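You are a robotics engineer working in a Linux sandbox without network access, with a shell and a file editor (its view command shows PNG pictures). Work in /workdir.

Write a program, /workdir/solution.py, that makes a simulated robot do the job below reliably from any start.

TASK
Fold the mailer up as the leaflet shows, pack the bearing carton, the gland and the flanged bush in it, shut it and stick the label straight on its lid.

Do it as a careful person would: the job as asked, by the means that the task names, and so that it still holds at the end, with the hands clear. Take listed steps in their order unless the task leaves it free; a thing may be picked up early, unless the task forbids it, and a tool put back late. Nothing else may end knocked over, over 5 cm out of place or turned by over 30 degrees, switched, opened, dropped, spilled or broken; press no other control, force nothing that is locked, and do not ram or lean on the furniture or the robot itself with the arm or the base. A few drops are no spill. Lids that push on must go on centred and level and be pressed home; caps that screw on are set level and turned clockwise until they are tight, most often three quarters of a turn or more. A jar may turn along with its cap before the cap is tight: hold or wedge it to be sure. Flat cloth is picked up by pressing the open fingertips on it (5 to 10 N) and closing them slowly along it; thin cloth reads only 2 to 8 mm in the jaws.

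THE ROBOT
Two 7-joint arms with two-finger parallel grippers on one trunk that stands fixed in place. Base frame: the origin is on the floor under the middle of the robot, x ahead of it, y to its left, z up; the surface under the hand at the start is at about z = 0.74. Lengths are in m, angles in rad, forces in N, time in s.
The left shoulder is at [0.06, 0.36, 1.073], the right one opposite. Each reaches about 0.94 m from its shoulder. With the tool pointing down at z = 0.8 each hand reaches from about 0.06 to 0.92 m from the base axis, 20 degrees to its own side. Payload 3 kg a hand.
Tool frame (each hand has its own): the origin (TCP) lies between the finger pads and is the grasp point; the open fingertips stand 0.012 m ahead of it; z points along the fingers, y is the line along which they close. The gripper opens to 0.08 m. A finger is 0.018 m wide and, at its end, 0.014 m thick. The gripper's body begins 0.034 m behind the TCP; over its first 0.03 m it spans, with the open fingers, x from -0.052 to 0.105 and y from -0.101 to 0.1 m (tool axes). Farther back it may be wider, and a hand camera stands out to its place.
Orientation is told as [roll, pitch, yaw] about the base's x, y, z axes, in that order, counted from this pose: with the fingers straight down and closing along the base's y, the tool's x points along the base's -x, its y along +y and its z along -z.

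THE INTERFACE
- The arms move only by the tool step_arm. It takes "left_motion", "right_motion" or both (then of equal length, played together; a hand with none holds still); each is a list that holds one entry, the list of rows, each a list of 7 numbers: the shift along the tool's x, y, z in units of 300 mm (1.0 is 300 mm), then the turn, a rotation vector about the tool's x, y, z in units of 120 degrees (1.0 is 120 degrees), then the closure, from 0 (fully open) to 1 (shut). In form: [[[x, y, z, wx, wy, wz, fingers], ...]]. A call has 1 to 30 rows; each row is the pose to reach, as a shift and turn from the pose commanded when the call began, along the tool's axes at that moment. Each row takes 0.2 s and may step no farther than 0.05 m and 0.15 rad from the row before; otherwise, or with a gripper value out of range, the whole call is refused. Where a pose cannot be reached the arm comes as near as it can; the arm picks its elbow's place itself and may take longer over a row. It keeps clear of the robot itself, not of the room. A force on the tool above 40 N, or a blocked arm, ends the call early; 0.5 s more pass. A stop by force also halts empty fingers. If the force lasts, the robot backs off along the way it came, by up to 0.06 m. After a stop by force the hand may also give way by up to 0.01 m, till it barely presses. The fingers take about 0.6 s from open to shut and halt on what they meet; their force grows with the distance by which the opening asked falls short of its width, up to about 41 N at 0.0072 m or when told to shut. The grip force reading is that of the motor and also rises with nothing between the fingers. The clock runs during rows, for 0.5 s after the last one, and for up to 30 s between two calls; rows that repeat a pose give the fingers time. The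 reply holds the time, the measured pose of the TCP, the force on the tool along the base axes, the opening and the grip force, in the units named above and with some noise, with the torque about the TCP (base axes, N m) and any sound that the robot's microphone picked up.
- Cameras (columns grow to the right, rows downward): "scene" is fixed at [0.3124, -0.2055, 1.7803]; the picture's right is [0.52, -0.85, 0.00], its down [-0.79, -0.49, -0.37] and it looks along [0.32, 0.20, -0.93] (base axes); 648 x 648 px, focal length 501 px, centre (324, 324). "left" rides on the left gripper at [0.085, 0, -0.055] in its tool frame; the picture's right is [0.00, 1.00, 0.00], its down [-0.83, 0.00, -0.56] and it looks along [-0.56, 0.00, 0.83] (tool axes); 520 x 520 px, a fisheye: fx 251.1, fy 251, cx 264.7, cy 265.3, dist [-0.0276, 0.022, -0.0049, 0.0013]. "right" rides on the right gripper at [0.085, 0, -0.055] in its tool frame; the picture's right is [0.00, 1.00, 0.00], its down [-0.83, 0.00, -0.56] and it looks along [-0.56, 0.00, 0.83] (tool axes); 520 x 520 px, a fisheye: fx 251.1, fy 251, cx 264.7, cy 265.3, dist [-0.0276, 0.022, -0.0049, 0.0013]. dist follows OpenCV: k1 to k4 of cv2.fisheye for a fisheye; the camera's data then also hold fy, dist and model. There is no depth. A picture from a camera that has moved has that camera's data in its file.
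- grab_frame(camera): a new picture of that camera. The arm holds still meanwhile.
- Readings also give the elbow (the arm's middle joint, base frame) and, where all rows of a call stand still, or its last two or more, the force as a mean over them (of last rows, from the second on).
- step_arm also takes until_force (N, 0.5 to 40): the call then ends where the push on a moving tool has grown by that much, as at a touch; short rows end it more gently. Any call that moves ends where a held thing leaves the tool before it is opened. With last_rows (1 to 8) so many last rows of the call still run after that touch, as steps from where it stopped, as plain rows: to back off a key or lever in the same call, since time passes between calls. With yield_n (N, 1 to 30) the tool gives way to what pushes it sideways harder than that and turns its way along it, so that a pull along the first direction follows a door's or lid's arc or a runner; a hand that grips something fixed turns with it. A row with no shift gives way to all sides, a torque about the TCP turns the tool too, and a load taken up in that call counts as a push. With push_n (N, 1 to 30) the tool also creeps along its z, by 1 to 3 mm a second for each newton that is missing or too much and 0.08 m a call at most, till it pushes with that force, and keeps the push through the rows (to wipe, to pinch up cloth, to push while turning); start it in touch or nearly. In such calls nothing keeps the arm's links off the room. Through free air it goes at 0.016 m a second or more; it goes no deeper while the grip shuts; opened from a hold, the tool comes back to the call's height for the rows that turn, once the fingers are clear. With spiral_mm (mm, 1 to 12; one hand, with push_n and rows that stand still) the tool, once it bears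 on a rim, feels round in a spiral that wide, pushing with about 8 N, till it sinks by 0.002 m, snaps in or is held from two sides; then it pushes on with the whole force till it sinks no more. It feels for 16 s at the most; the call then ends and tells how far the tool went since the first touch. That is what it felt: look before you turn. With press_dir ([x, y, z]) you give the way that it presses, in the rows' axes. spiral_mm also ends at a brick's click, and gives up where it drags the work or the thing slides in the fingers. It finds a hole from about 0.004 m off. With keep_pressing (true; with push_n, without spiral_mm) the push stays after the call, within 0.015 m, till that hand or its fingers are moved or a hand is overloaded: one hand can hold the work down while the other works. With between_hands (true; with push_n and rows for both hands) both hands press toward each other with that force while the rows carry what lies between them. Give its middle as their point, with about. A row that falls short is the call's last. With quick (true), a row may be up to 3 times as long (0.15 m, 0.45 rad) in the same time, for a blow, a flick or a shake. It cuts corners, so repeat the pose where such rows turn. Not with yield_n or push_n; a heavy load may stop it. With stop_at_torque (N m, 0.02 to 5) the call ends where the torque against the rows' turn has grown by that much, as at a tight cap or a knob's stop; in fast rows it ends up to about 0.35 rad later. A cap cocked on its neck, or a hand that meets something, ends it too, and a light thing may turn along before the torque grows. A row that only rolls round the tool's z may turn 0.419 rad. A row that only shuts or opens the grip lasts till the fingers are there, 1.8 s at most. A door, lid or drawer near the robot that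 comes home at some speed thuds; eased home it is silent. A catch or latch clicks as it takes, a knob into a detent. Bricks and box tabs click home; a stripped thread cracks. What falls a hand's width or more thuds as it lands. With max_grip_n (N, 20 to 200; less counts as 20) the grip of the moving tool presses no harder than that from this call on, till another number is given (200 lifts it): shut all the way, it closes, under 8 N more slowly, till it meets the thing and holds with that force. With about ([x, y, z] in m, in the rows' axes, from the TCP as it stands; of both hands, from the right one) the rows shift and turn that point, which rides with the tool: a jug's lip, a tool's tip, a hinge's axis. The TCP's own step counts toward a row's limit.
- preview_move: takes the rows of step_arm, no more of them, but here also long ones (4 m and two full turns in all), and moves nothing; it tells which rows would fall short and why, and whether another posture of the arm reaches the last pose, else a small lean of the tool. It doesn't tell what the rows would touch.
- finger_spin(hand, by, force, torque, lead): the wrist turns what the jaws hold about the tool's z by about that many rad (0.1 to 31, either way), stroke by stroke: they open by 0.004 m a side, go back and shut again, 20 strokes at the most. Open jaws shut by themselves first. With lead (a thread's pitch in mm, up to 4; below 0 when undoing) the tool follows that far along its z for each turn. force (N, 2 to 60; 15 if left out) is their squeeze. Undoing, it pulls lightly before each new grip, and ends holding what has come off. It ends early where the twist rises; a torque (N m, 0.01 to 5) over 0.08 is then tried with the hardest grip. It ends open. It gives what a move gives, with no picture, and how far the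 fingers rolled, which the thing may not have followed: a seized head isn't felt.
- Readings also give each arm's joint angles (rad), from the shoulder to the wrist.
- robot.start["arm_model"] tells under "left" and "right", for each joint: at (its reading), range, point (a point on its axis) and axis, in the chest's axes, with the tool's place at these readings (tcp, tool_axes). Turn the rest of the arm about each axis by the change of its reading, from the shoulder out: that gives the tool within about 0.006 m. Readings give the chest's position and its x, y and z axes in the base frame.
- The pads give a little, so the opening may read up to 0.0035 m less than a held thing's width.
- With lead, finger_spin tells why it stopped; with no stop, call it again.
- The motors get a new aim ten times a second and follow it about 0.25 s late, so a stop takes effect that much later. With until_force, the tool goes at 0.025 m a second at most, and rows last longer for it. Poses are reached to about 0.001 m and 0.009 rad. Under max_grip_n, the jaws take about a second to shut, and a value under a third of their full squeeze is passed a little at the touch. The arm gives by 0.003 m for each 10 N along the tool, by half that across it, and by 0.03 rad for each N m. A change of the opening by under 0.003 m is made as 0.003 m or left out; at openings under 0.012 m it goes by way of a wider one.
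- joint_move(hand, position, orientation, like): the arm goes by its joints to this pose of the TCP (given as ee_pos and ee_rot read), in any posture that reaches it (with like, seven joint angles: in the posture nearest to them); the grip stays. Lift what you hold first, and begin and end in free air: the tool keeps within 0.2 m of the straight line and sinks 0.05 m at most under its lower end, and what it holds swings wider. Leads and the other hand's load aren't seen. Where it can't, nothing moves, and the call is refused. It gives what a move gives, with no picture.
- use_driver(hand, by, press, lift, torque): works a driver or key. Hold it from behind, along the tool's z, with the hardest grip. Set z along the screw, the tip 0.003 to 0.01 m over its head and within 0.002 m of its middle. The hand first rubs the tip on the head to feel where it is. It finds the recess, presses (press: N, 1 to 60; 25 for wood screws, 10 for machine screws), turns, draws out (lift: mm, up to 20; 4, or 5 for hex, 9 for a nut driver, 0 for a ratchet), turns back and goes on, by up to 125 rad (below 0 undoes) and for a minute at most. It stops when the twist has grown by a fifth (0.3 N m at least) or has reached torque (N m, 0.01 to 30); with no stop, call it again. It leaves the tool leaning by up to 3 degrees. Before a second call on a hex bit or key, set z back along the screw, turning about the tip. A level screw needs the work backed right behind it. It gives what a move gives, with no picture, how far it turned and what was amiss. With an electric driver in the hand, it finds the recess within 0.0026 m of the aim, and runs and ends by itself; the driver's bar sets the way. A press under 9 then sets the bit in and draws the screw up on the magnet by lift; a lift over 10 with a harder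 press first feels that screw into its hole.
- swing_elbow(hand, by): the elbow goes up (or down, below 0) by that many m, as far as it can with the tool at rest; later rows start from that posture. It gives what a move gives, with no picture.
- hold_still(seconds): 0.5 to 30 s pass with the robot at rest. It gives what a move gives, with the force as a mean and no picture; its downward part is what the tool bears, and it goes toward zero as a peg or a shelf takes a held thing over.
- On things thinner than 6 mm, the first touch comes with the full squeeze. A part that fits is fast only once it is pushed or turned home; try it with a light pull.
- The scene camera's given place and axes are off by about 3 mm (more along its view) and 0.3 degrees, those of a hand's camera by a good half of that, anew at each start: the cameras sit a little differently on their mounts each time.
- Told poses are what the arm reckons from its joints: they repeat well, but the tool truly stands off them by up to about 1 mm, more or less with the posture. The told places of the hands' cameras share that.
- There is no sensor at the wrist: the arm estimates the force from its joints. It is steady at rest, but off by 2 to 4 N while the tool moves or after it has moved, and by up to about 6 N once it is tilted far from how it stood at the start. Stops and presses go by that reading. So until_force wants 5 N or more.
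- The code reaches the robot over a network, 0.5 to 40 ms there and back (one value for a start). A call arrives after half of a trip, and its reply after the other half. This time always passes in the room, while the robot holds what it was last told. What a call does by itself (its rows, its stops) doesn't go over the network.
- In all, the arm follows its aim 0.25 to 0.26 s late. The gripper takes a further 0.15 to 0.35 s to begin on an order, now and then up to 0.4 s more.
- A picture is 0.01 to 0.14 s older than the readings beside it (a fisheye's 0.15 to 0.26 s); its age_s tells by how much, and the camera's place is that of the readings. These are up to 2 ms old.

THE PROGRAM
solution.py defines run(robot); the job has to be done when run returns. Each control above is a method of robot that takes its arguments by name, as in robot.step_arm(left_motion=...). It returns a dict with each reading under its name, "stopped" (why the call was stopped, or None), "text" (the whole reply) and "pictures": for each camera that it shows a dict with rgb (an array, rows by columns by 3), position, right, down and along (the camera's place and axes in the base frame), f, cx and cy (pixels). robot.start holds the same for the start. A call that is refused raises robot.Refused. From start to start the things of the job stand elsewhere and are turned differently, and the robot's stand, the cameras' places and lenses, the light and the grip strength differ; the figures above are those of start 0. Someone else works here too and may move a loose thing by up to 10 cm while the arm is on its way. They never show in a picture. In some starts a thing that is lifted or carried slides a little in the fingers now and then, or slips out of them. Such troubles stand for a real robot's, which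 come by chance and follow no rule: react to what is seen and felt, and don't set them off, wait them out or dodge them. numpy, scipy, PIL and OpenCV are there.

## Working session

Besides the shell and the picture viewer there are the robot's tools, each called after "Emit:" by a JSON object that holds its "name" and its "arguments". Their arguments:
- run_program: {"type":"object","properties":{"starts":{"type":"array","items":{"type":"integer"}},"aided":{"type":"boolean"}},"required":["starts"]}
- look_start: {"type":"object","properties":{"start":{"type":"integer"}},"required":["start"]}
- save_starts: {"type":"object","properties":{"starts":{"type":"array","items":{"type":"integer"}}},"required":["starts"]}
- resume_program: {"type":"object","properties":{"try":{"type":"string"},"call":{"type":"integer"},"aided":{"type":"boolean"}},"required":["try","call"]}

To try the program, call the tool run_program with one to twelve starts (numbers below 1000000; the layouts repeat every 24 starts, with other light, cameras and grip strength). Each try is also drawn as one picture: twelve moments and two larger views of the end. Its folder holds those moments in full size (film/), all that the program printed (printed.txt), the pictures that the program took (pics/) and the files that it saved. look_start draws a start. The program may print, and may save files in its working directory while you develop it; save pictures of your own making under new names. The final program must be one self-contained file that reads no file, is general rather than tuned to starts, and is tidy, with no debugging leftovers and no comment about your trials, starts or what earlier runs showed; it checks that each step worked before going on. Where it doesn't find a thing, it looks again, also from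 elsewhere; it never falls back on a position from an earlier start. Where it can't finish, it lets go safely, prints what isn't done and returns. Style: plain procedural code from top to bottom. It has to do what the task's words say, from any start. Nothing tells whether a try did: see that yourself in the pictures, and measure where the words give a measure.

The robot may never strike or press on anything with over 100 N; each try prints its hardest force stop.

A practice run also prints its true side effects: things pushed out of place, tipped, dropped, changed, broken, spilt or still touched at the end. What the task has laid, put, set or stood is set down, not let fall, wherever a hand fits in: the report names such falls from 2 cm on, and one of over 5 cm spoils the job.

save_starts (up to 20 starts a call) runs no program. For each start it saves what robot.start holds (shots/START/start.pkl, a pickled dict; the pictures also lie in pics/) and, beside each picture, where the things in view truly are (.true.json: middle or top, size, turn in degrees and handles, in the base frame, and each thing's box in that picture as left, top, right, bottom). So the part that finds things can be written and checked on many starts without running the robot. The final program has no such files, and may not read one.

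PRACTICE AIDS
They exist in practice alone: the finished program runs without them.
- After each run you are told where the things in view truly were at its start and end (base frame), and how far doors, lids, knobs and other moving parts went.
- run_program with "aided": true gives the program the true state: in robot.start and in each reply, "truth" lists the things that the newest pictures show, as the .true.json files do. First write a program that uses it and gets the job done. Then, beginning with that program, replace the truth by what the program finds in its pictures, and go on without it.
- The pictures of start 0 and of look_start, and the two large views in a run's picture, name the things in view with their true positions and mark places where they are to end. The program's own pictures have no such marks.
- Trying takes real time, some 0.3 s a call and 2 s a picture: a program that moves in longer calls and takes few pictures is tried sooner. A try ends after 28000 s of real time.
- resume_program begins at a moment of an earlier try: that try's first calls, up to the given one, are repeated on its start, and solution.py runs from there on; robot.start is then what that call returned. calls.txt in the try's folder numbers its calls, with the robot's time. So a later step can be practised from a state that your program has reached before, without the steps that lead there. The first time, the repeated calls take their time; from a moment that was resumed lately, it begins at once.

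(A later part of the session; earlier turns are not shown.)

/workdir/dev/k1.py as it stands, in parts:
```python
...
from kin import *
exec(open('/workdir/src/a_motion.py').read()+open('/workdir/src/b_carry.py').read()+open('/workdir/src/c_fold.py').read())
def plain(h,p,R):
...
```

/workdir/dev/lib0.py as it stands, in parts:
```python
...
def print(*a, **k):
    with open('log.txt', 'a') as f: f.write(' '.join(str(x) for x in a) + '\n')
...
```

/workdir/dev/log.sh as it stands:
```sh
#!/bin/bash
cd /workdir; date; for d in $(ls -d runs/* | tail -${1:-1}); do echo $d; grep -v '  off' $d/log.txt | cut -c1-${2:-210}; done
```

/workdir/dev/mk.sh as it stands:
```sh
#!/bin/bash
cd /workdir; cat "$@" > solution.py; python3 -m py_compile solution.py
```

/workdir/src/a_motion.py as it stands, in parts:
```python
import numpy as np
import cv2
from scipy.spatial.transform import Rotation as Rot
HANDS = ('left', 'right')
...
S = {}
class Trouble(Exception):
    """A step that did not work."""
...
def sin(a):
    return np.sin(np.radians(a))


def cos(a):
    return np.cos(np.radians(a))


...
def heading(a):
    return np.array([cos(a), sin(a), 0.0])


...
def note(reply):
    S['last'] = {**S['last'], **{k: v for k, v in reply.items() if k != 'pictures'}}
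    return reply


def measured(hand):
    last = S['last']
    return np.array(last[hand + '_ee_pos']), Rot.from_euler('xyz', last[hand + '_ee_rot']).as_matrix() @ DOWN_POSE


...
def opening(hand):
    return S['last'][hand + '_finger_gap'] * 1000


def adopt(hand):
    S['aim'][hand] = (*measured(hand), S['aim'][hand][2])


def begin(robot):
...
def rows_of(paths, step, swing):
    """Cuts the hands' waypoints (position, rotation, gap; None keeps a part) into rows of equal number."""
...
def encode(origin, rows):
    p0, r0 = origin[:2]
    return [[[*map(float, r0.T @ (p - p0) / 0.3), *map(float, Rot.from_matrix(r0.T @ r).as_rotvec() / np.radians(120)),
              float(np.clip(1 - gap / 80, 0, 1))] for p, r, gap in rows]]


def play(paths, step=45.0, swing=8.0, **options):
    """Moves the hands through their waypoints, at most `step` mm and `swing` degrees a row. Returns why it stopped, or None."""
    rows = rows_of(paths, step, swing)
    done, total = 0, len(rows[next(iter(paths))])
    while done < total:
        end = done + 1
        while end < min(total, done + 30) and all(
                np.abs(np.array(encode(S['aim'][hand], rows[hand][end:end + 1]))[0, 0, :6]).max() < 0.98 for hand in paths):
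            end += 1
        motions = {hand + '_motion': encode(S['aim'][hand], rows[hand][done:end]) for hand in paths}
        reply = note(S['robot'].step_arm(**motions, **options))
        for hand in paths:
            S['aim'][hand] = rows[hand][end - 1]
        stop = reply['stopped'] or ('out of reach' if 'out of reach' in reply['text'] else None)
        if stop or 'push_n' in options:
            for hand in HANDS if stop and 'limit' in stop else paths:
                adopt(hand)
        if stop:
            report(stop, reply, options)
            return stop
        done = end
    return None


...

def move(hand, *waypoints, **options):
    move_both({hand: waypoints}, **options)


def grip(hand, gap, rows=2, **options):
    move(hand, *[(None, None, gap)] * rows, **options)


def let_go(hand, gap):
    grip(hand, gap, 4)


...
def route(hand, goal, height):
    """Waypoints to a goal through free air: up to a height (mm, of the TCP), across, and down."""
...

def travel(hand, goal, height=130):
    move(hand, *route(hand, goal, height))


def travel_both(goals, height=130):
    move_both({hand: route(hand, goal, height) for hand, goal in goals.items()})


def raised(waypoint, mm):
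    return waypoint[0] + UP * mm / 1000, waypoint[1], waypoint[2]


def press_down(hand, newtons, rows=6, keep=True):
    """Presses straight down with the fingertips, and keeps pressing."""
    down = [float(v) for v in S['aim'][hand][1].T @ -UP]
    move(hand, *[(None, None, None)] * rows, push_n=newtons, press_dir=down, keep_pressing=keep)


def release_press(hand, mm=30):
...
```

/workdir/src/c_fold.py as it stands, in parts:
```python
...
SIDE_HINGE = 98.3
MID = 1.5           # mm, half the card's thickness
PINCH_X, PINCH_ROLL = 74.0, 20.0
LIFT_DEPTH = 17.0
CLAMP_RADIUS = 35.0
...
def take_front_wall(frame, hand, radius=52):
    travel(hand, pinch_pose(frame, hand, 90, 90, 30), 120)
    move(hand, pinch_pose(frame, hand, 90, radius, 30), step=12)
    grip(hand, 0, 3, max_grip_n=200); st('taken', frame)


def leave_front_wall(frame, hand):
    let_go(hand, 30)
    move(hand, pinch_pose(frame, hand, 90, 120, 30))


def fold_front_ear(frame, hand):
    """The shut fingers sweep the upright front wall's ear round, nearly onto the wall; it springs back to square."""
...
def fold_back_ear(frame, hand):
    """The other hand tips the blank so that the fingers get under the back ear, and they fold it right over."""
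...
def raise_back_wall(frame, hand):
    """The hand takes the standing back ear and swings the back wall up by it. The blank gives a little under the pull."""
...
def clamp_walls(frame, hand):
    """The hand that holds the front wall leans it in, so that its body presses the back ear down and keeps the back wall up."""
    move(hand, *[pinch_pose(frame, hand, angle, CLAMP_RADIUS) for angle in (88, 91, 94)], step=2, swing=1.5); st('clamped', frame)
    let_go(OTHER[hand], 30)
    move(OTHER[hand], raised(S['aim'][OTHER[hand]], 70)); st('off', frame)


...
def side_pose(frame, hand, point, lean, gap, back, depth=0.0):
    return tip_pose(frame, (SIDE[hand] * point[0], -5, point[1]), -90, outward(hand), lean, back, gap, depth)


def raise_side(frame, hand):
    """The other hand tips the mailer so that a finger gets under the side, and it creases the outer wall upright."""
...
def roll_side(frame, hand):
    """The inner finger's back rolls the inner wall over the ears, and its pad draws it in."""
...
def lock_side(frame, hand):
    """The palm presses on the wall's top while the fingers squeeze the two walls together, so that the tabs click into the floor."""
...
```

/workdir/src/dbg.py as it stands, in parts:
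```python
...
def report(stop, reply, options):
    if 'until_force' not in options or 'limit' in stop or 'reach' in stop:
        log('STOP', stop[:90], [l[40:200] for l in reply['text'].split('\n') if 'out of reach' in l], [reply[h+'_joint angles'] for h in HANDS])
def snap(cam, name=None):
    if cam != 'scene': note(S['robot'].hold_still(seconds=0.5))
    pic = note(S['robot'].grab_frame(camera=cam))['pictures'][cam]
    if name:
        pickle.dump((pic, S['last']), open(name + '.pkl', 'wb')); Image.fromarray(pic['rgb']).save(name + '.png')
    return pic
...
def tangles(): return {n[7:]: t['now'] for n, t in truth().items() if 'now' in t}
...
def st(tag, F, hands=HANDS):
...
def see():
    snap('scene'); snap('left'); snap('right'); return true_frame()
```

```bash
cd /workdir; dev/log.sh 1 300
```

```text
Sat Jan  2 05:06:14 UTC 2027
runs/061_start4
go  t136 L(-130.4 -87.7 86.4) F(-2 -2 2) g0.0 R(74.3 -59.2 36.7) F(-0 -0 1) g2.7 M(-0.1 0.1 -0.0) fw=90 rbe=89 rfe=86
STOP stopped in row 2 (right hand): the force on the tool passed its limit at 40 N (the reading [] [[-1.187, 0.353, 1.407, 2.967, -0.14, 0.047, -1.241], [0.159, 0.522, 0.604, 2.548, 0.284, -0.073, -1.189]]
back stopped in row 2 (right hand): the force t136 L(-129.9 -87.9 89.8) F(-0 -2 0) g30.0 R(74.9 -59.2 37.2) F(2 2 0) g2.7 M(0.9 0.2 -0.1) fw=89 rbe=89 rfe=86
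go  t139 L(-130.3 -87.6 86.7) F(-1 -1 1) g0.0 R(73.4 -57.6 36.9) F(3 2 5) g2.7 M(-0.8 2.2 -0.1) fw=89 rbe=89 rfe=86
back  t141 L(-74.1 -58.5 122.1) F(-2 -1 -1) g30.0 R(73.4 -57.6 36.9) F(3 2 4) g2.7 M(-0.7 2.1 -0.1) fw=89 rbe=89 rfe=86
go  t142 L(-130.4 -87.8 86.6) F(-0 -3 2) g0.0 R(73.4 -57.5 36.9) F(3 1 6) g2.7 M(-0.8 2.2 -0.1) fw=89 rbe=89 rfe=86
back  t144 L(-73.6 -58.0 121.9) F(-3 -4 1) g30.0 R(73.4 -57.5 36.9) F(2 1 5) g2.7 M(-1.0 1.9 0.1) fw=89 rbe=89 rfe=86
go  t146 L(-130.5 -88.2 86.7) F(-2 -2 2) g0.0 R(73.3 -57.6 36.9) F(1 2 5) g2.7 M(-1.1 1.9 0.1) fw=89 rbe=89 rfe=86
back  t147 L(-74.0 -57.7 122.4) F(-2 -3 1) g30.0 R(73.3 -57.6 36.9) F(2 0 5) g2.7 M(-1.1 1.9 0.1) fw=89 rbe=89 rfe=86
go  t149 L(-130.1 -87.6 86.4) F(0 -3 1) g0.0 R(73.3 -57.6 36.9) F(2 0 5) g2.7 M(-1.1 1.9 0.1) fw=89 rbe=89 rfe=86
back  t150 L(-73.9 -58.6 122.0) F(-1 -2 1) g30.0 R(73.4 -57.6 36.9) F(3 -0 6) g2.7 M(-1.0 1.9 0.1) fw=89 rbe=89 rfe=86
go  t152 L(-130.3 -87.6 86.3) F(-1 -2 2) g0.0 R(73.4 -57.6 36.9) F(4 -1 6) g2.7 M(-1.0 1.9 0.1) fw=89 rbe=89 rfe=86
back  t153 L(-73.9 -58.1 122.0) F(-2 -2 1) g30.0 R(73.4 -57.5 36.9) F(3 -1 7) g2.7 M(-1.0 1.9 0.1) fw=89 rbe=89 rfe=86
go  t155 L(-130.8 -87.9 86.7) F(-1 -2 2) g0.0 R(73.4 -57.5 36.9) F(3 -2 7) g2.7 M(-1.0 1.9 0.1) fw=89 rbe=89 rfe=86
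back  t156 L(-74.3 -58.2 121.5) F(-2 -2 -1) g30.0 R(73.4 -57.6 36.9) F(2 -1 6) g2.7 M(-1.0 1.9 0.1) fw=89 rbe=89 rfe=86
go  t158 L(-130.7 -88.3 86.6) F(-0 -3 -1) g0.0 R(73.2 -57.6 36.9) F(1 -0 7) g2.7 M(-1.1 1.9 0.1) fw=89 rbe=89 rfe=86
back  t159 L(-74.0 -57.9 121.8) F(-3 -3 0) g30.0 R(73.3 -57.6 36.9) F(2 1 7) g2.7 M(-1.1 1.9 0.1) fw=89 rbe=89 rfe=86
```

```bash
cd /workdir; python3 - <<'E'
s=open('src/a_motion.py').read()
a=s.index('def play('); b=s.index('def move(hand')
s=s[:a]+'''def holds_card(hand):
    return S['aim'][hand][2] == 0 and 1.5 < opening(hand) < 6


def play(paths, step=45.0, swing=8.0, again=2, **options):
    """Moves the hands through their waypoints, at most `step` mm and `swing` degrees a row. Returns why it stopped, or None.

    It carries on where the fingers have only come off something, or a hand that pinches the card felt a jolt.
    """
    rows = rows_of(paths, step, swing)
    resting = {hand: [S['aim'][hand]] for hand in HANDS if hand not in paths}
    done, total = 0, len(rows[next(iter(paths))])
    while done < total:
        end = done + 1
        while end < min(total, done + 30) and all(
                np.abs(np.array(encode(S['aim'][hand], rows[hand][end:end + 1]))[0, 0, :6]).max() < 0.98 for hand in paths):
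            end += 1
        motions = {hand + '_motion': encode(S['aim'][hand], rows[hand][done:end]) for hand in paths}
        reply = note(S['robot'].step_arm(**motions, **options))
        for hand in paths:
            S['aim'][hand] = rows[hand][end - 1]
        stop = reply['stopped'] or ('out of reach' if 'out of reach' in reply['text'] else None)
        if stop:
            report(stop, reply, options)
            overload = 'its limit' in stop
            for hand in HANDS if overload else paths:
                adopt(hand)
            where = re.search(r'row (\\d+) \\((left|right)', stop)
            if not (again and where and ('left the tool' in stop or overload and holds_card(where[2]))):
                return stop
            if overload and resting:
                play(resting, 3, 2, 0)
            return play({hand: rows[hand][done + int(where[1]) - 1:] for hand in paths}, step, swing, again - 1, **options)
        done = end
    return None


def move_both(paths, **options):
    stop = play(paths, **options)
    if stop:
        raise Trouble('a move was stopped: %s' % stop)


'''+s[b:]
s=s.replace("import numpy as np\n","import re\n\nimport numpy as np\n",1)
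s=s.replace('''def adopt(hand):
    S['aim'][hand] = (*measured(hand), S['aim'][hand][2])
''','''def adopt(hand):
    S['aim'][hand] = (*measured(hand), S['aim'][hand][2])
    S['unsure'].add(hand)
''').replace("aim={})","aim={}, unsure=set())")
a=s.index('def travel(hand'); b=s.index('def raised')
s=s[:a]+'''def travel_both(goals, height=130):
    """Goes to poses in free air. After a stop, that is where the hand's aim is read anew."""
    move_both({hand: route(hand, goal, height) for hand, goal in goals.items()})
    for hand in S['unsure'] & set(goals):
        adopt(hand)
        move(hand, goals[hand])
        S['unsure'].discard(hand)


def travel(hand, goal, height=130):
    travel_both({hand: goal}, height)


'''+s[b:s.index('def press_down')].rstrip()+'\n'
open('src/a_motion.py','w').write(s)
s=open('src/c_fold.py').read()
s=s.replace("grip(hand, 0, 3, max_grip_n=200); st('taken'","grip(hand, 0, 3, max_grip_n=PINCH_FORCE); st('taken'").replace("LIFT_DEPTH = 17.0","PINCH_FORCE = 32\nLIFT_DEPTH = 17.0")
open('src/c_fold.py','w').write(s)
E
cat > src/t1.py <<'E'
def main():
    F=see()
    take_front_wall(F,'right',CLAMP_RADIUS); leave_front_wall(F,'left'); F=see(); st('seen',F)
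    fold_front_ear(F,'left')
    fold_back_ear(F,'left'); F=see(); st('seen',F)
    raise_back_wall(F,'left')
    clamp_walls(F,'right'); F=see(); st('seen',F)
    raise_side(F,'left'); F=see(); st('seen',F)
    roll_side(F,'left'); lock_side(F,'left'); F=see(); st('seen',F)
E
dev/mk.sh src/a_motion.py src/b_carry.py src/c_fold.py src/dbg.py src/t1.py; grep -n " 12[2-5]\.. s" runs/060_start4/calls.txt
```

```text
82:82 122.0 s step_arm
83:83 122.0 s grab_frame
84:84 123.0 s hold_still
85:85 123.0 s grab_frame
86:86 124.0 s hold_still
87:87 124.0 s grab_frame
```

Emit:
{"name": "resume_program", "arguments": {"try": "060_start4", "call": 82, "aided": true}}

```text
start 4: the program ran to its end; ended at 226 s after 80 calls; force stops 1, the hardest at 40 N; side effects: sp box front is still touched; sp box right back ear is still touched; picture: runs/062_start4/film.png
truly, at the start (base frame, m): mailer middle [0.451, -0.084, 0.741], turned -91.0 degrees; bearing carton middle [0.571, 0.138, 0.748], turned 106.0 degrees; mailer inside top [0.455, -0.084, 0.743], turned -91.0 degrees; gland middle [0.397, 0.25, 0.748], turned 152.0 degrees; flanged bush middle [0.311, 0.153, 0.749], turned 173.0 degrees; label middle [0.534, -0.365, 0.815], turned -95.0 degrees; mailer right inner wall middle [0.447, -0.286, 0.741], turned to 0.0 degrees (shut 90.0, open 0.0); mailer right wall top middle [0.447, -0.25, 0.741], turned to 0.0 degrees (shut 90.0, open 0.0); label feeder middle [0.576, -0.369, 0.777], turned -95.0 degrees; mailer right outer wall middle [0.448, -0.215, 0.741], turned to -0.0 degrees (shut 90.0, open 0.0); mailer right back ear middle [0.539, -0.207, 0.741], turned to 0.0 degrees (shut 90.0, open 0.0); mailer left lid wing middle [0.636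, 0.023, 0.741], turned to 0.0 degrees (shut 90.0, open 0.0); mailer left back ear middle [0.544, 0.036, 0.741], turned to 0.0 degrees (shut 90.0, open 0.0); mailer left inner wall middle [0.456, 0.118, 0.741], turned to 0.0 degrees (shut 90.0, open 0.0); mailer right front ear middle [0.358, -0.203, 0.741], turned to -0.0 degrees (shut 90.0, open 0.0); mailer left wall top middle [0.455, 0.083, 0.741], turned to 0.0 degrees (shut 90.0, open 0.0)
truly, at the end (base frame, m): mailer middle [0.45, 0.063, 0.742], turned -90.0 degrees; bearing carton middle [0.61, 0.299, 0.748], turned 106.0 degrees; mailer inside top [0.454, 0.063, 0.744], turned -90.0 degrees; gland middle [0.409, 0.42, 0.748], turned 152.0 degrees; flanged bush middle [0.529, 0.38, 0.749], turned 173.0 degrees; label middle [0.534, -0.365, 0.815], turned -95.0 degrees; mailer right front ear middle [0.418, -0.033, 0.773], turned to 87.1 degrees (shut 90.0, open 0.0); mailer left inner wall middle [0.451, 0.173, 0.814], turned to 60.9 degrees (shut 90.0, open 0.0); mailer front wall middle [0.392, 0.063, 0.775], turned to 91.3 degrees (shut 90.0, open 0.0); mailer left wall top middle [0.45, 0.202, 0.796], turned to 42.1 degrees (shut 90.0, open 0.0); mailer left lid wing middle [0.521, 0.174, 0.864], turned to 1.3 degrees (shut 90.0, open 0.0); mailer left front ear middle [0.418, 0.159, 0.773], turned to 87.9 degrees (shut 90.0, open 0.0); mailer right outer wall middle [0.45, -0.068, 0.743], turned to 0.6 degrees (shut 90.0, open 0.0); mailer left back ear middle [0.486, 0.159, 0.775], turned to 88.0 degrees (shut 90.0, open 0.0); mailer left outer wall middle [0.45, 0.182, 0.768], turned to 51.0 degrees (shut 90.0, open 0.0); mailer right back ear middle [0.486, -0.029, 0.775], turned to 94.9 degrees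 (shut 90.0, open 0.0)
truly, parts that move: mailer right inner wall turns from 90 (shut) to 0 (open) degrees: 0 at the start, 0 to 0.1 on the way, 0.1 at the end; mailer right wall top turns from 90 (shut) to 0 (open) degrees: 0 at the start, 0 to 0.5 on the way, 0.5 at the end; mailer right outer wall turns from 90 (shut) to 0 (open) degrees: -0 at the start, -0 to 7.4 on the way, 0.6 at the end; mailer right back ear turns from 90 (shut) to 0 (open) degrees: 0 at the start, 0 to 172 on the way, 94.9 at the end; mailer left lid wing turns from 90 (shut) to 0 (open) degrees: 0 at the start, 0 to 1.3 on the way, 1.3 at the end; mailer left back ear turns from 90 (shut) to 0 (open) degrees: 0 at the start, 0 to 172 on the way, 88 at the end; mailer left inner wall turns from 90 (shut) to 0 (open) degrees: 0 at the start, 0 to 111.2 on the way, 60.9 at the end; mailer right front ear turns from 90 (shut) to 0 (open) degrees: -0 at the start, -0 to 172 on the way, 87.1 at the end
```

```bash
cd /workdir; dev/log.sh | tail -n +7
```

```text
tipped t146 L(-189.9 84.7 45.7) F(-1 -2 1) g0.0 R(79.3 -59.9 40.4) F(3 1 -1) g2.7 M(2.2 -0.1 0.0) tilt8 fw=89 rbe=89 rfe=87 row=7
ear up t150 L(-130.0 84.4 47.2) F(-3 -2 0) g0.0 R(73.8 -59.3 37.4) F(2 2 -1) g2.7 M(0.2 0.7 -0.3) fw=89 lbe=62 lfe=88 rfe=87
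over t153 L(-59.6 84.3 21.1) F(-2 -1 11) g0.0 R(74.0 -59.3 37.6) F(2 4 0) g2.7 M(0.4 0.9 -0.3) fw=89 lbe=172 lfe=88 rfe=87
rest t155 L(-113.9 83.5 96.9) F(-1 -1 -1) g0.0 R(74.0 -59.5 37.0) F(4 -0 8) g2.7 M(-0.0 0.2 -0.0) fw=89 lbe=89 lfe=88 rfe=87
seen t157 L(-114.0 83.4 96.7) F(-2 -1 -1) g0.0 R(73.9 -59.6 37.0) F(2 2 -1) g2.7 M(0.0 0.0 0.0) fw=89 lbe=89 lfe=88 rbe=89 rfe=87
ear held t166 L(-94.5 100.0 47.9) F(-0 -0 5) g3.0 R(74.6 -66.2 36.8) F(1 3 -1) g2.7 M(0.8 -0.4 -0.1) fw=79 lbe=90 lfe=88 rfe=87
back 24 t168 L(-97.0 71.2 62.3) F(-6 12 1) g3.0 R(76.1 -70.0 36.6) F(7 -6 1) g3.0 M(-0.1 -8.9 1.9) tilt2 bw=16 fw=83 lbe=91 lfe=88 rbe=89 rfe=87
back 48 t170 L(-97.0 43.1 64.7) F(-7 10 2) g3.2 R(76.2 -70.7 36.8) F(7 -6 1) g3.0 M(-0.2 -10.3 2.3) tilt1 bw=41 fw=83 lbe=91 lfe=88 rbe=89 rfe=87
back 68 t172 L(-96.9 22.3 58.4) F(-7 10 2) g3.2 R(76.2 -70.5 36.7) F(10 -9 10) g3.0 M(-0.5 -10.0 2.5) bw=61 fw=82 lbe=90 lfe=88 rbe=89 rfe=87
back 82 t173 L(-96.0 13.0 50.6) F(-5 4 6) g3.0 R(75.9 -69.0 36.5) F(4 -4 -2) g3.0 M(0.2 -6.7 1.6) bw=76 fw=81 lbe=90 lfe=88 rbe=89 rfe=87
back 96 t175 L(-94.7 7.2 39.3) F(-4 -0 10) g3.0 R(75.5 -67.1 36.6) F(2 1 -2) g2.7 M(0.7 -2.7 0.6) bw=91 fw=80 lbe=90 lfe=88 rbe=89 rfe=87
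clamped t177 L(-95.1 7.9 38.8) F(-4 1 6) g3.0 R(75.3 -58.0 38.3) F(4 -2 4) g2.7 M(0.7 -1.7 0.7) tilt1 bw=92 fw=92 lbe=90 lfe=88 rbe=89 rfe=87
off t181 L(-94.6 5.7 106.4) F(-0 -0 1) g30.0 R(74.8 -56.6 38.6) F(2 1 3) g2.7 M(0.8 1.1 0.0) tilt1 bw=90 fw=92 lbe=89 lfe=88 rbe=91 rfe=87
seen t183 L(-95.8 5.5 106.7) F(-1 -1 0) g30.0 R(73.9 -57.6 38.6) F(2 1 3) g2.7 M(0.0 0.0 0.0) tilt1 fw=92 lbe=89 lfe=88 rbe=91 rfe=87
tipped t186 L(-215.1 -4.7 59.8) F(-4 -3 1) g80.0 R(78.9 -58.1 41.4) F(0 -0 2) g2.7 M(2.5 -0.8 0.4) tilt7 fw=92 lbe=89 lfe=88 rbe=92 rfe=87 row=7
under t188 L(-193.3 -4.1 57.3) F(-1 -2 2) g80.0 R(79.1 -58.1 41.4) F(0 -0 2) g2.7 M(2.5 -0.8 0.4) tilt7 fw=92 lbe=89 lfe=88 rbe=92 rfe=87 row=7
level t189 L(-185.0 -4.3 67.4) F(-3 -3 -1) g80.0 R(74.1 -57.3 39.0) F(4 1 4) g2.7 M(0.0 0.1 0.0) tilt1 fw=92 lbe=89 lfe=88 liw=7 low=14 lwt=8 rbe=92 rfe=87
raised t192 L(-56.6 -4.9 119.5) F(-2 -2 1) g80.0 R(74.1 -57.4 38.9) F(2 2 3) g2.7 M(0.2 0.3 -0.1) tilt1 fw=92 lfe=89 liw=6 low=86 lwt=7 rbe=92 rfe=87
rest t196 L(-201.7 -3.9 184.4) F(-0 -2 -1) g80.0 R(74.0 -57.4 38.9) F(3 1 3) g2.7 M(0.1 0.2 -0.0) tilt1 bw=89 fw=92 rbe=92 rfe=87
seen t198 L(-201.4 -4.3 184.4) F(0 -3 -0) g80.0 R(74.0 -57.6 39.0) F(3 1 3) g2.7 M(0.0 0.0 0.0) tilt1 bw=89 fw=92 rbe=92 rfe=87
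up t202 L(-126.5 -5.0 116.0) F(-3 -2 1) g40.0 R(74.3 -57.9 39.3) F(4 0 5) g2.7 M(0.8 0.0 -0.4) tilt1 fw=92 lbe=90 lfe=90 liw=5 low=90 lwt=6 rbe=92 rfe=87
a140 t204 L(-116.3 -4.3 89.3) F(1 -2 6) g40.3 R(74.3 -58.3 38.3) F(5 -1 2) g2.7 M(0.4 -0.2 -0.4) tilt1 fw=92 lbe=90 lfe=90 liw=12 low=90 lwt=36 rbe=93 rfe=87
a170 t206 L(-97.1 -4.2 80.3) F(-8 -3 5) g39.8 R(74.6 -58.2 38.4) F(4 1 3) g2.7 M(0.9 -0.1 -0.3) tilt1 fw=92 lbe=90 lfe=90 liw=12 low=90 lwt=68 rbe=93 rfe=87
a195 t207 L(-89.4 -4.0 73.4) F(-4 -1 7) g29.5 R(74.4 -58.4 38.1) F(2 4 2) g2.7 M(0.5 -0.1 -0.4) fw=91 lbe=90 lfe=90 liw=36 low=90 lwt=70 rbe=93 rfe=87
a215 t209 L(-86.6 -3.7 63.9) F(-3 1 6) g30.5 R(74.6 -58.1 38.4) F(4 3 2) g2.7 M(0.7 0.0 -0.2) tilt1 fw=91 lbe=90 lfe=90 liw=56 low=90 lwt=72 rbe=94 rfe=87
a240 t210 L(-85.5 -4.9 43.1) F(-1 -0 5) g31.2 R(74.8 -58.2 38.7) F(2 1 5) g2.7 M(1.1 0.1 -0.2) tilt1 bw=86 fw=91 lbe=89 lfe=90 liw=72 low=88 lwt=78 rbe=94 rfe=87
a255 t212 L(-90.4 -4.8 39.7) F(-2 -1 3) g19.8 R(74.6 -58.3 39.1) F(1 3 6) g2.7 M(1.0 0.2 -0.2) tilt1 bw=86 fw=91 lbe=89 lfe=90 liw=92 low=89 lwt=75 rbe=94 rfe=87
g19 z26 t213 L(-90.7 -4.8 38.5) F(-3 -2 5) g19.5 R(74.5 -58.4 38.9) F(-1 4 3) g2.7 M(1.0 0.1 -0.3) tilt1 bw=86 fw=91 lbe=89 lfe=90 liw=94 low=89 lwt=74 rbe=94 rfe=87
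g19 z22 t214 L(-90.4 -4.9 35.8) F(-0 -3 10) g19.5 R(74.8 -58.4 38.6) F(0 4 0) g2.7 M(1.1 0.1 -0.2) tilt1 bw=86 fw=91 lbe=89 lfe=90 liw=95 low=89 lwt=74 rbe=94 rfe=87
g19 z18 t215 L(-90.3 -5.0 35.4) F(-3 -6 18) g19.5 R(74.6 -58.5 37.8) F(2 2 2) g2.7 M(1.1 -0.1 -0.2) bw=86 fw=91 lbe=89 lfe=90 liw=94 low=89 lwt=75 rbe=94 rfe=87
g15 z18 t216 L(-91.5 -4.6 35.3) F(-1 -8 22) g17.0 R(74.4 -58.7 37.8) F(0 1 2) g2.7 M(0.9 -0.0 -0.4) bw=86 fw=91 lbe=90 lfe=90 liw=96 low=89 lwt=75 rbe=95 rfe=87
g12 z18 t217 L(-91.7 -4.5 35.2) F(2 -6 19) g16.8 R(74.2 -58.8 37.7) F(2 2 1) g2.7 M(0.7 -0.0 -0.5) bw=86 fw=91 lbe=90 lfe=90 liw=96 low=89 lwt=75 rbe=95 rfe=87
squeezed t218 L(-91.8 -4.4 35.2) F(2 -5 21) g16.5 R(74.1 -58.6 37.6) F(0 4 -2) g2.7 M(0.7 0.2 -0.4) bw=86 fw=91 lbe=90 lfe=90 liw=96 low=89 lwt=75 rbe=95 rfe=87
down t219 L(-91.8 -4.3 35.1) F(-1 -2 27) g16.5 R(74.2 -58.6 37.4) F(1 3 2) g2.7 M(0.7 0.3 -0.4) bw=86 fw=91 lbe=90 lfe=90 liw=97 low=89 lwt=75 rbe=95 rfe=87
open t223 L(-94.7 -5.4 37.1) F(2 -0 2) g36.5 R(73.4 -58.3 39.2) F(2 -2 8) g2.7 M(0.1 -0.1 -0.3) tilt1 fw=91 lbe=89 lfe=90 liw=96 low=89 lwt=66 rbe=95 rfe=87
off t224 L(-93.9 -5.3 115.4) F(-0 -2 0) g36.2 R(73.6 -58.3 39.3) F(-0 1 4) g2.7 M(0.0 -0.5 -0.1) tilt1 fw=91 lbe=88 lfe=88 liw=61 low=51 lwt=42 rbe=95 rfe=87
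seen t226 L(-93.9 -4.8 115.2) F(-2 -2 1) g36.2 R(73.5 -58.1 39.2) F(1 1 5) g2.7 M(0.0 0.0 0.0) tilt1 fw=91 lbe=88 lfe=88 liw=61 low=51 lwt=42 rbe=95 rfe=87
```

```bash
cd /workdir; dev/log.sh | head -7 | cut -c1-330; grep -n " 21[12]\.. s" runs/062_start4/calls.txt; cat > src/t2.py <<'E'
def main():
    F=see(); hand='left'; st('start',F)
    def squeezing(gap, z, lean=-2):
        return side_pose(F, hand, (SIDE_HINGE + MID + 0.5, z), lean, gap, -gap / 2)
    for gap in (17,14,11):
        move(hand, squeezing(gap, 28), squeezing(gap, 28), step=2); st('g%d' % gap, F)
    grip(hand, 0, 3, max_grip_n=20); st('squeezed', F)
    held = S['aim'][hand]
    for d in (3,6,9,12,14):
        move(hand, *[raised(held, -d)] * 2,step=2); st('down %d'%d, F)
    grip(hand, 0, 3, max_grip_n=200); st('hard', F)
    snap('left','a'); snap('scene','s')
    move(hand, raised(held, -4))
    let_go(hand, 36); st('open', F)
    move(hand, raised(S['aim'][hand], 80)); st('off', F)
E
dev/mk.sh src/a_motion.py src/b_carry.py src/c_fold.py src/dbg.py src/t2.py
```

```text
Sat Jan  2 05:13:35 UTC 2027
runs/062_start4
taken t130 L(-73.6 -59.2 53.6) F(-3 -2 1) g3.0 R(74.3 -60.0 36.9) F(4 2 0) g2.7 M(0.6 -0.6 -0.2) fw=90 rbe=89 rfe=87
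seen t135 L(-74.6 -58.4 121.2) F(-2 -1 1) g30.0 R(74.1 -59.6 37.6) F(-1 1 -1) g2.7 M(0.0 0.0 0.0) fw=89 rbe=89 rfe=87
swept t141 L(-61.9 -36.5 51.1) F(-2 2 3) g0.0 R(74.0 -60.0 37.0) F(3 -1 -1) g2.7 M(-0.7 -0.9 0.4) fw=89 lfe=172 rbe=89 rfe=87
rest t143 L(-118.8 -23.1 101.5) F(-1 -2 -1) g0.0 R(74.0 -59.6 37.0) F(2 2 1) g2.7 M(-0.1 0.1 -0.0) fw=89 lfe=88 rbe=89 rfe=87
tipped t146 L(-189.9 84.7 45.7) F(-1 -2 1) g0.0 R(79.3 -59.9 40.4) F(3 1 -1) g2.7 M(2.2 -0.1 0.0) tilt8 fw=89 rbe=89 rfe=87 row=7
147:147 211.9 s step_arm
```

Emit:
{"name": "resume_program", "arguments": {"try": "062_start4", "call": 147, "aided": true}}

```text
start 4: the program ran to its end; ended at 230 s after 21 calls; force stops 1, the hardest at 40 N; side effects: sp box front is still touched; sp box right back ear is still touched; picture: runs/063_start4/film.png
truly, at the start (base frame, m): mailer middle [0.451, -0.084, 0.741], turned -91.0 degrees; bearing carton middle [0.571, 0.138, 0.748], turned 106.0 degrees; mailer inside top [0.455, -0.084, 0.743], turned -91.0 degrees; gland middle [0.397, 0.25, 0.748], turned 152.0 degrees; flanged bush middle [0.311, 0.153, 0.749], turned 173.0 degrees; label middle [0.534, -0.365, 0.815], turned -95.0 degrees; mailer right inner wall middle [0.447, -0.286, 0.741], turned to 0.0 degrees (shut 90.0, open 0.0); mailer right wall top middle [0.447, -0.25, 0.741], turned to 0.0 degrees (shut 90.0, open 0.0); label feeder middle [0.576, -0.369, 0.777], turned -95.0 degrees; mailer right outer wall middle [0.448, -0.215, 0.741], turned to -0.0 degrees (shut 90.0, open 0.0); mailer right back ear middle [0.539, -0.207, 0.741], turned to 0.0 degrees (shut 90.0, open 0.0); mailer left lid wing middle [0.636, 0.023, 0.741], turned to 0.0 degrees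 (shut 90.0, open 0.0); mailer left back ear middle [0.544, 0.036, 0.741], turned to 0.0 degrees (shut 90.0, open 0.0); mailer left inner wall middle [0.456, 0.118, 0.741], turned to 0.0 degrees (shut 90.0, open 0.0); mailer right front ear middle [0.358, -0.203, 0.741], turned to -0.0 degrees (shut 90.0, open 0.0); mailer left wall top middle [0.455, 0.083, 0.741], turned to 0.0 degrees (shut 90.0, open 0.0)
truly, at the end (base frame, m): mailer middle [0.45, 0.063, 0.742], turned -90.0 degrees; bearing carton middle [0.61, 0.299, 0.748], turned 106.0 degrees; mailer inside top [0.454, 0.063, 0.744], turned -90.0 degrees; gland middle [0.409, 0.42, 0.748], turned 152.0 degrees; flanged bush middle [0.529, 0.38, 0.749], turned 173.0 degrees; label middle [0.534, -0.365, 0.815], turned -95.0 degrees; mailer right front ear middle [0.418, -0.033, 0.773], turned to 87.1 degrees (shut 90.0, open 0.0); mailer left inner wall middle [0.451, 0.171, 0.811], turned to 66.9 degrees (shut 90.0, open 0.0); mailer front wall middle [0.392, 0.063, 0.775], turned to 91.3 degrees (shut 90.0, open 0.0); mailer left wall top middle [0.451, 0.202, 0.797], turned to 42.0 degrees (shut 90.0, open 0.0); mailer left lid wing middle [0.522, 0.174, 0.864], turned to 1.3 degrees (shut 90.0, open 0.0); mailer left front ear middle [0.419, 0.159, 0.773], turned to 87.9 degrees (shut 90.0, open 0.0); mailer right outer wall middle [0.449, -0.068, 0.743], turned to 0.6 degrees (shut 90.0, open 0.0); mailer left back ear middle [0.486, 0.159, 0.775], turned to 88.2 degrees (shut 90.0, open 0.0); mailer left outer wall middle [0.451, 0.182, 0.768], turned to 51.4 degrees (shut 90.0, open 0.0); mailer right back ear middle [0.486, -0.029, 0.775], turned to 96.1 degrees (shut 90.0, open 0.0)
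truly, parts that move: mailer right inner wall turns from 90 (shut) to 0 (open) degrees: 0 at the start, 0 to 0.1 on the way, 0.1 at the end; mailer right wall top turns from 90 (shut) to 0 (open) degrees: 0 at the start, 0 to 0.5 on the way, 0.5 at the end; mailer right outer wall turns from 90 (shut) to 0 (open) degrees: -0 at the start, -0 to 7.4 on the way, 0.6 at the end; mailer right back ear turns from 90 (shut) to 0 (open) degrees: 0 at the start, 0 to 96.1 on the way, 96.1 at the end; mailer left lid wing turns from 90 (shut) to 0 (open) degrees: 0 at the start, 0 to 1.3 on the way, 1.3 at the end; mailer left back ear turns from 90 (shut) to 0 (open) degrees: 0 at the start, 0 to 172 on the way, 88.2 at the end; mailer left inner wall turns from 90 (shut) to 0 (open) degrees: 0 at the start, 0 to 112.5 on the way, 66.9 at the end; mailer right front ear turns from 90 (shut) to 0 (open) degrees: -0 at the start, -0 to 88.2 on the way, 87.1 at the end
```

```bash
cd /workdir; dev/log.sh; grep -n STOP runs/062_start4/log.txt | cut -c1-200; python3 - <<'E'
import pickle
pic,l=pickle.load(open('/workdir/runs/063_start4/s.pkl','rb')); print({k:v for k,v in l.items() if 'stop' in k})
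E
```

```text
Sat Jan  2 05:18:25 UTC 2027
runs/063_start4
start t214 L(-91.3 -5.4 39.7) F(-2 0 1) g19.8 R(73.9 -58.2 39.1) F(0 3 6) g2.7 M(0.0 0.0 0.0) tilt1 bw=86 fw=91 lbe=89 liw=92 low=89 lwt=74 rbe=94 rfe=87
g17 t215 L(-92.3 -4.9 39.4) F(-3 -2 1) g17.5 R(73.9 -58.1 39.2) F(1 2 6) g2.7 M(0.0 0.2 -0.2) tilt1 bw=86 fw=91 lbe=89 liw=97 low=89 lwt=73 rbe=94 rfe=87
g14 t216 L(-93.2 -4.8 39.6) F(-2 -2 2) g14.7 R(74.2 -58.0 39.2) F(3 2 6) g2.7 M(0.4 0.3 -0.2) tilt1 bw=86 fw=91 lbe=90 liw=102 low=90 lwt=72 rbe=94 rfe=87
g11 t217 L(-94.2 -4.8 39.5) F(-2 -1 1) g11.5 R(74.4 -58.0 39.1) F(4 1 5) g2.7 M(0.6 0.3 -0.2) tilt1 fw=91 lbe=90 liw=108 low=90 lwt=69 rbe=94 rfe=87
squeezed t219 L(-95.0 -5.1 40.0) F(-5 -2 6) g9.2 R(74.4 -57.9 39.0) F(4 3 4) g2.7 M(0.9 0.3 -0.2) tilt1 fw=91 lbe=90 liw=112 low=90 lwt=68 rbe=94 rfe=87
down 3 t220 L(-94.8 -4.8 39.4) F(-4 -2 9) g9.2 R(74.3 -57.9 38.6) F(5 2 2) g2.7 M(0.9 0.3 -0.2) tilt1 fw=91 lbe=90 liw=112 low=90 lwt=68 rbe=94 rfe=87
down 6 t221 L(-94.7 -4.8 39.0) F(-3 -4 16) g9.2 R(74.7 -58.0 37.9) F(3 3 -1) g2.7 M(1.1 0.4 -0.2) fw=91 lbe=90 liw=112 low=90 lwt=68 rbe=95 rfe=87
down 9 t222 L(-94.4 -4.9 38.7) F(-5 -7 23) g9.2 R(74.8 -58.1 37.4) F(5 4 -1) g2.7 M(1.1 0.2 -0.1) fw=91 lbe=90 liw=112 low=90 lwt=68 rbe=95 rfe=87
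down 12 t223 L(-94.5 -4.2 37.2) F(-7 -8 28) g9.2 R(74.8 -58.2 37.4) F(2 5 -3) g2.7 M(1.1 0.2 -0.1) fw=91 lbe=90 liw=112 low=90 lwt=68 rbe=95 rfe=87
down 14 t224 L(-94.5 -3.9 36.0) F(-8 -7 29) g9.2 R(74.9 -58.1 37.4) F(6 0 1) g2.7 M(1.1 0.4 -0.2) fw=91 lbe=90 liw=112 low=90 lwt=68 rbe=96 rfe=87
hard t225 L(-94.4 -3.8 36.0) F(-8 -6 31) g9.0 R(74.9 -58.1 37.4) F(7 2 -2) g2.7 M(1.3 0.6 -0.3) fw=91 lbe=90 liw=112 low=90 lwt=68 rbe=96 rfe=87
open t229 L(-93.5 -4.6 36.7) F(-2 -0 3) g36.2 R(73.4 -58.4 38.8) F(2 0 2) g2.7 M(0.1 -0.0 -0.4) tilt1 bw=85 fw=91 lbe=89 lfe=90 liw=95 low=89 lwt=67 rbe=96 rfe=87
off t230 L(-94.3 -5.1 114.7) F(-1 0 -0) g36.0 R(72.7 -58.4 39.2) F(2 2 6) g2.7 M(-1.0 -0.2 -0.0) tilt1 fw=91 lbe=88 lfe=88 liw=67 low=51 lwt=42 rbe=96 rfe=87
{'stopped': None, 'stops so far': '1, the hardest at 40 N'}
```

```bash
cd /workdir; grep -l -i "click" runs/0[0-4]*/log.txt; f=$(grep -l -i click runs/0[0-4]*/log.txt | tail -1); grep -v '  off' $f | cut -c1-230 | head -30
```

```text
runs/031_start4/log.txt
start R [95.2 14.8 40.8] F [1.6 2.2 4.6] g10.5 M [0.0, 0.0, -0.0] [90.4, 74.1, 106.1, 90.1, 89.9] []
g20 R [95.2 14.6 40.7] F [-0.8  3.6  3.7] g10.7 M [-0.0, -0.1, -0.2] [90.4, 74.9, 105.3, 90.1, 89.9] []
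down3 R [95.  14.8 40.7] F [ 0.8  1.8 10. ] g10.7 M [-0.1, 0.1, -0.0] [90.4, 75.1, 105.1, 90.1, 89.9] []
down6 R [95.  14.9 40.6] F [ 3.1 -1.6 18. ] g10.7 M [-0.1, 0.0, -0.0] [90.4, 75.8, 104.4, 90.1, 90.0] []
down8 R [95.  14.9 39.8] F [ 4.  -0.3 21.4] g10.7 M [-0.1, 0.0, -0.0] [90.4, 80.2, 100.2, 90.1, 89.9] ['heard: click, click']
down10 R [94.9 15.3 39.1] F [ 6.  -2.3 24. ] g10.7 M [-0.1, 0.0, -0.0] [90.4, 80.2, 100.1, 90.1, 89.9] []
```

```bash
cd /workdir; cat > src/t2.py <<'E'
def tab(n='left'):
    A=tangles(); 
    try:
        b,t,i=A[n+' outer wall'],A[n+' wall top'],A[n+' inner wall']; a=b+t+i
        return ' [%.1f %.1f %.1f tabX %.1f z %.1f]'%(b,t,i,98.3+65*cos(b)+6.7*cos(b+t)+66*cos(a),1.5+65*sin(b)+6.7*sin(b+t)+66*sin(a))
    except KeyError: return ''
def main():
    F=see(); hand='left'; st('start'+tab(),F,[hand])
    def squeezing(gap, z, lean=-2):
        return side_pose(F, hand, (SIDE_HINGE + MID + 0.5- (68 - z) * sin(lean) / cos(lean), z), lean, gap, -gap / 2)
    def s(tag): st(tag+tab(),F,[hand])
    for gap in (17,14,11):
        move(hand, squeezing(gap, 28,-7), squeezing(gap, 28,-7), step=2); s('g%d' % gap)
    grip(hand, 0, 3, max_grip_n=20); s('squeezed')
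    held = S['aim'][hand]
    for d in (3,6,9):
        move(hand, *[raised(held, -d)] * 2,step=2); s('down %d'%d)
    snap('right','a'); snap('left','b')
    for gap in (15,):
        grip(hand,gap,3); s('open %d'%gap)
    move(hand, squeezing(15, 19,-2), step=2); s('palm')
    move(hand, squeezing(15, 16,-2), step=2); s('palm')
    grip(hand, 0, 3, max_grip_n=200); s('hard')
    held = S['aim'][hand]
    for dx in (2,4,0,-2,-4,0):
        move(hand,(held[0]+heading(F[2])*dx/1000,None,None),(None,None,None),step=2); s('dx %d'%dx)
    move(hand, raised(held, 6))
    let_go(hand, 36); s('open')
    move(hand, raised(S['aim'][hand], 80)); s('off')
E
dev/mk.sh src/a_motion.py src/b_carry.py src/c_fold.py src/dbg.py src/t2.py
```

```text
(no output)
```

Emit:
{"name": "resume_program", "arguments": {"try": "062_start4", "call": 147, "aided": true}}

```text
start 4: the program ran to its end; ended at 243 s after 30 calls; force stops 0; side effects: sp box front is still touched; sp box right back ear is still touched; picture: runs/064_start4/film.png
truly, at the start (base frame, m): mailer middle [0.451, -0.084, 0.741], turned -91.0 degrees; bearing carton middle [0.571, 0.138, 0.748], turned 106.0 degrees; mailer inside top [0.455, -0.084, 0.743], turned -91.0 degrees; gland middle [0.397, 0.25, 0.748], turned 152.0 degrees; flanged bush middle [0.311, 0.153, 0.749], turned 173.0 degrees; label middle [0.534, -0.365, 0.815], turned -95.0 degrees; mailer right inner wall middle [0.447, -0.286, 0.741], turned to 0.0 degrees (shut 90.0, open 0.0); mailer right wall top middle [0.447, -0.25, 0.741], turned to 0.0 degrees (shut 90.0, open 0.0); label feeder middle [0.576, -0.369, 0.777], turned -95.0 degrees; mailer right outer wall middle [0.448, -0.215, 0.741], turned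 to -0.0 degrees (shut 90.0, open 0.0); mailer right back ear middle [0.539, -0.207, 0.741], turned to 0.0 degrees (shut 90.0, open 0.0); mailer left lid wing middle [0.636, 0.023, 0.741], turned to 0.0 degrees (shut 90.0, open 0.0); mailer left back ear middle [0.544, 0.036, 0.741], turned to 0.0 degrees (shut 90.0, open 0.0); mailer left inner wall middle [0.456, 0.118, 0.741], turned to 0.0 degrees (shut 90.0, open 0.0); mailer right front ear middle [0.358, -0.203, 0.741], turned to -0.0 degrees (shut 90.0, open 0.0); mailer left wall top middle [0.455, 0.083, 0.741], turned to 0.0 degrees (shut 90.0, open 0.0)
truly, at the end (base frame, m): mailer middle [0.45, 0.062, 0.743], turned -90.0 degrees; bearing carton middle [0.61, 0.299, 0.748], turned 106.0 degrees; mailer inside top [0.454, 0.062, 0.744], turned -90.0 degrees; gland middle [0.409, 0.42, 0.748], turned 152.0 degrees; flanged bush middle [0.529, 0.38, 0.749], turned 173.0 degrees; label middle [0.534, -0.365, 0.815], turned -95.0 degrees; mailer right front ear middle [0.418, -0.034, 0.774], turned to 87.1 degrees (shut 90.0, open 0.0); mailer left inner wall middle [0.452, 0.171, 0.812], turned to 66.9 degrees (shut 90.0, open 0.0); mailer left wall top middle [0.452, 0.201, 0.797], turned to 39.7 degrees (shut 90.0, open 0.0); mailer front wall middle [0.392, 0.062, 0.776], turned to 90.2 degrees (shut 90.0, open 0.0); mailer left front ear middle [0.419, 0.158, 0.774], turned to 87.8 degrees (shut 90.0, open 0.0); mailer left outer wall middle [0.451, 0.181, 0.768], turned to 51.7 degrees (shut 90.0, open 0.0); mailer left back ear middle [0.495, 0.159, 0.78], turned to 86.3 degrees (shut 90.0, open 0.0); mailer right outer wall middle [0.45, -0.069, 0.743], turned to 0.5 degrees (shut 90.0, open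 0.0); mailer right back ear middle [0.495, -0.033, 0.78], turned to 90.0 degrees (shut 90.0, open 0.0); mailer left lid wing middle [0.551, 0.173, 0.858], turned to 1.3 degrees (shut 90.0, open 0.0)
truly, parts that move: mailer right inner wall turns from 90 (shut) to 0 (open) degrees: 0 at the start, 0 to 0 on the way, 0 at the end; mailer right wall top turns from 90 (shut) to 0 (open) degrees: 0 at the start, 0 to 0.5 on the way, 0.5 at the end; mailer right outer wall turns from 90 (shut) to 0 (open) degrees: -0 at the start, -0 to 0.6 on the way, 0.5 at the end; mailer right back ear turns from 90 (shut) to 0 (open) degrees: 0 at the start, 0 to 94.3 on the way, 90 at the end; mailer left lid wing turns from 90 (shut) to 0 (open) degrees: 0 at the start, 0 to 1.3 on the way, 1.3 at the end; mailer left back ear turns from 90 (shut) to 0 (open) degrees: 0 at the start, 0 to 90 on the way, 86.3 at the end; mailer left inner wall turns from 90 (shut) to 0 (open) degrees: 0 at the start, 0 to 113.2 on the way, 66.9 at the end; mailer right front ear turns from 90 (shut) to 0 (open) degrees: -0 at the start, -0 to 87.2 on the way, 87.1 at the end
```

```bash
cd /workdir; dev/log.sh | sed 's/lbe=.*rfe=..//'
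```

```text
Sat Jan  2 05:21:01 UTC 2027
runs/064_start4
start [89.0 74.5 92.3 tabX 76.8 z 4.4] t214 L(-91.3 -5.4 39.7) F(-2 0 0) g19.8 M(0.0 0.0 0.0) tilt1 bw=86 fw=91 
STOP stopped in row 4 (left hand): the held thing left the tool; the commanded pose is now the  [] [[1.021, 0.391, -0.445, 2.541, 0.232, 0.318, 0.37], [0.115, 0.52, 0.625, 2.532, 0.262, -0.012, -1.178]]
g17 [89.8 68.3 108.2 tabX 88.1 z 3.1] t217 L(-95.7 -4.9 38.8) F(1 -3 2) g17.0 M(-0.3 0.4 -0.0) tilt1 bw=82 fw=91 
g14 [90.0 68.8 110.4 tabX 91.1 z 2.9] t218 L(-96.5 -4.6 39.0) F(2 -2 2) g14.3 M(-0.5 0.4 -0.1) tilt1 bw=82 fw=91 
g11 [90.0 68.2 111.7 tabX 92.0 z 3.0] t219 L(-97.4 -4.9 39.3) F(5 -3 1) g12.0 M(-1.7 0.6 0.2) tilt1 bw=82 fw=90 
squeezed [90.3 66.7 113.2 tabX 92.0 z 3.1] t221 L(-97.0 -5.3 39.5) F(4 0 2) g10.5 M(-1.6 0.3 0.3) tilt1 bw=82 fw=90 
down 3 [90.3 66.8 113.2 tabX 92.1 z 3.1] t222 L(-97.1 -5.3 38.3) F(5 -2 6) g10.5 M(-1.7 0.2 0.1) tilt1 bw=82 fw=90 
down 6 [90.3 66.8 113.1 tabX 92.0 z 3.1] t223 L(-96.8 -5.1 37.8) F(4 -3 11) g10.5 M(-1.1 0.4 0.3) tilt1 bw=82 fw=90 
down 9 [90.4 67.3 112.6 tabX 92.0 z 3.0] t224 L(-96.4 -4.9 37.5) F(2 -7 21) g10.5 M(-1.1 0.6 0.3) bw=82 fw=90 
open 15 [89.9 65.7 110.8 tabX 88.2 z 3.4] t229 L(-95.4 -4.8 37.8) F(-1 -2 0) g15.2 M(-0.5 0.4 -0.0) tilt1 fw=90 
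palm [89.9 69.0 103.8 tabX 83.8 z 3.4] t230 L(-93.0 -4.8 35.9) F(-0 -6 15) g15.8 M(-0.2 0.8 0.3) bw=83 fw=90 
palm [89.8 70.7 102.3 tabX 83.9 z 3.3] t231 L(-93.0 -4.7 35.5) F(-1 -7 22) g16.0 M(-0.1 0.9 0.3) bw=83 fw=90 
hard [89.6 70.4 105.2 tabX 86.9 z 3.0] t232 L(-94.0 -4.4 35.6) F(-2 -6 24) g13.0 M(0.0 1.3 0.1) fw=90 
dx 2 [89.7 69.6 106.8 tabX 87.9 z 3.0] t233 L(-93.6 -4.2 35.7) F(-9 -8 25) g12.3 M(0.7 1.3 0.0) fw=90 
dx 4 [89.9 69.4 108.4 tabX 89.5 z 2.9] t234 L(-93.6 -3.9 35.7) F(-14 -6 28) g11.2 M(1.4 1.4 0.1) tilt1 fw=90 
dx 0 [90.4 70.2 109.9 tabX 92.1 z 2.7] t236 L(-94.2 -3.9 35.7) F(-4 -3 23) g9.2 M(1.4 1.2 -0.1) fw=90 
dx -2 [90.3 70.2 109.9 tabX 92.1 z 2.7] t237 L(-94.5 -3.7 35.7) F(-0 -4 20) g9.2 M(1.1 1.1 -0.2) fw=90 
dx -4 [90.3 70.3 109.8 tabX 92.1 z 2.7] t238 L(-94.9 -3.5 35.8) F(3 -3 20) g9.2 M(0.8 1.2 -0.2) fw=90 
dx 0 [90.4 70.4 109.7 tabX 92.1 z 2.7] t239 L(-94.8 -3.5 35.8) F(-6 -3 24) g9.2 M(0.9 1.8 -0.2) fw=90 
open [89.0 63.6 98.8 tabX 72.4 z 7.0] t242 L(-94.8 -3.4 37.2) F(0 -1 2) g36.2 M(0.2 0.9 -0.2) tilt1 fw=90 
off [51.7 39.7 66.9 tabX 77.1 z 83.6] t243 L(-94.6 -5.4 113.3) F(-1 -1 1) g36.2 M(-0.2 0.5 -0.1) tilt1 fw=90 
```

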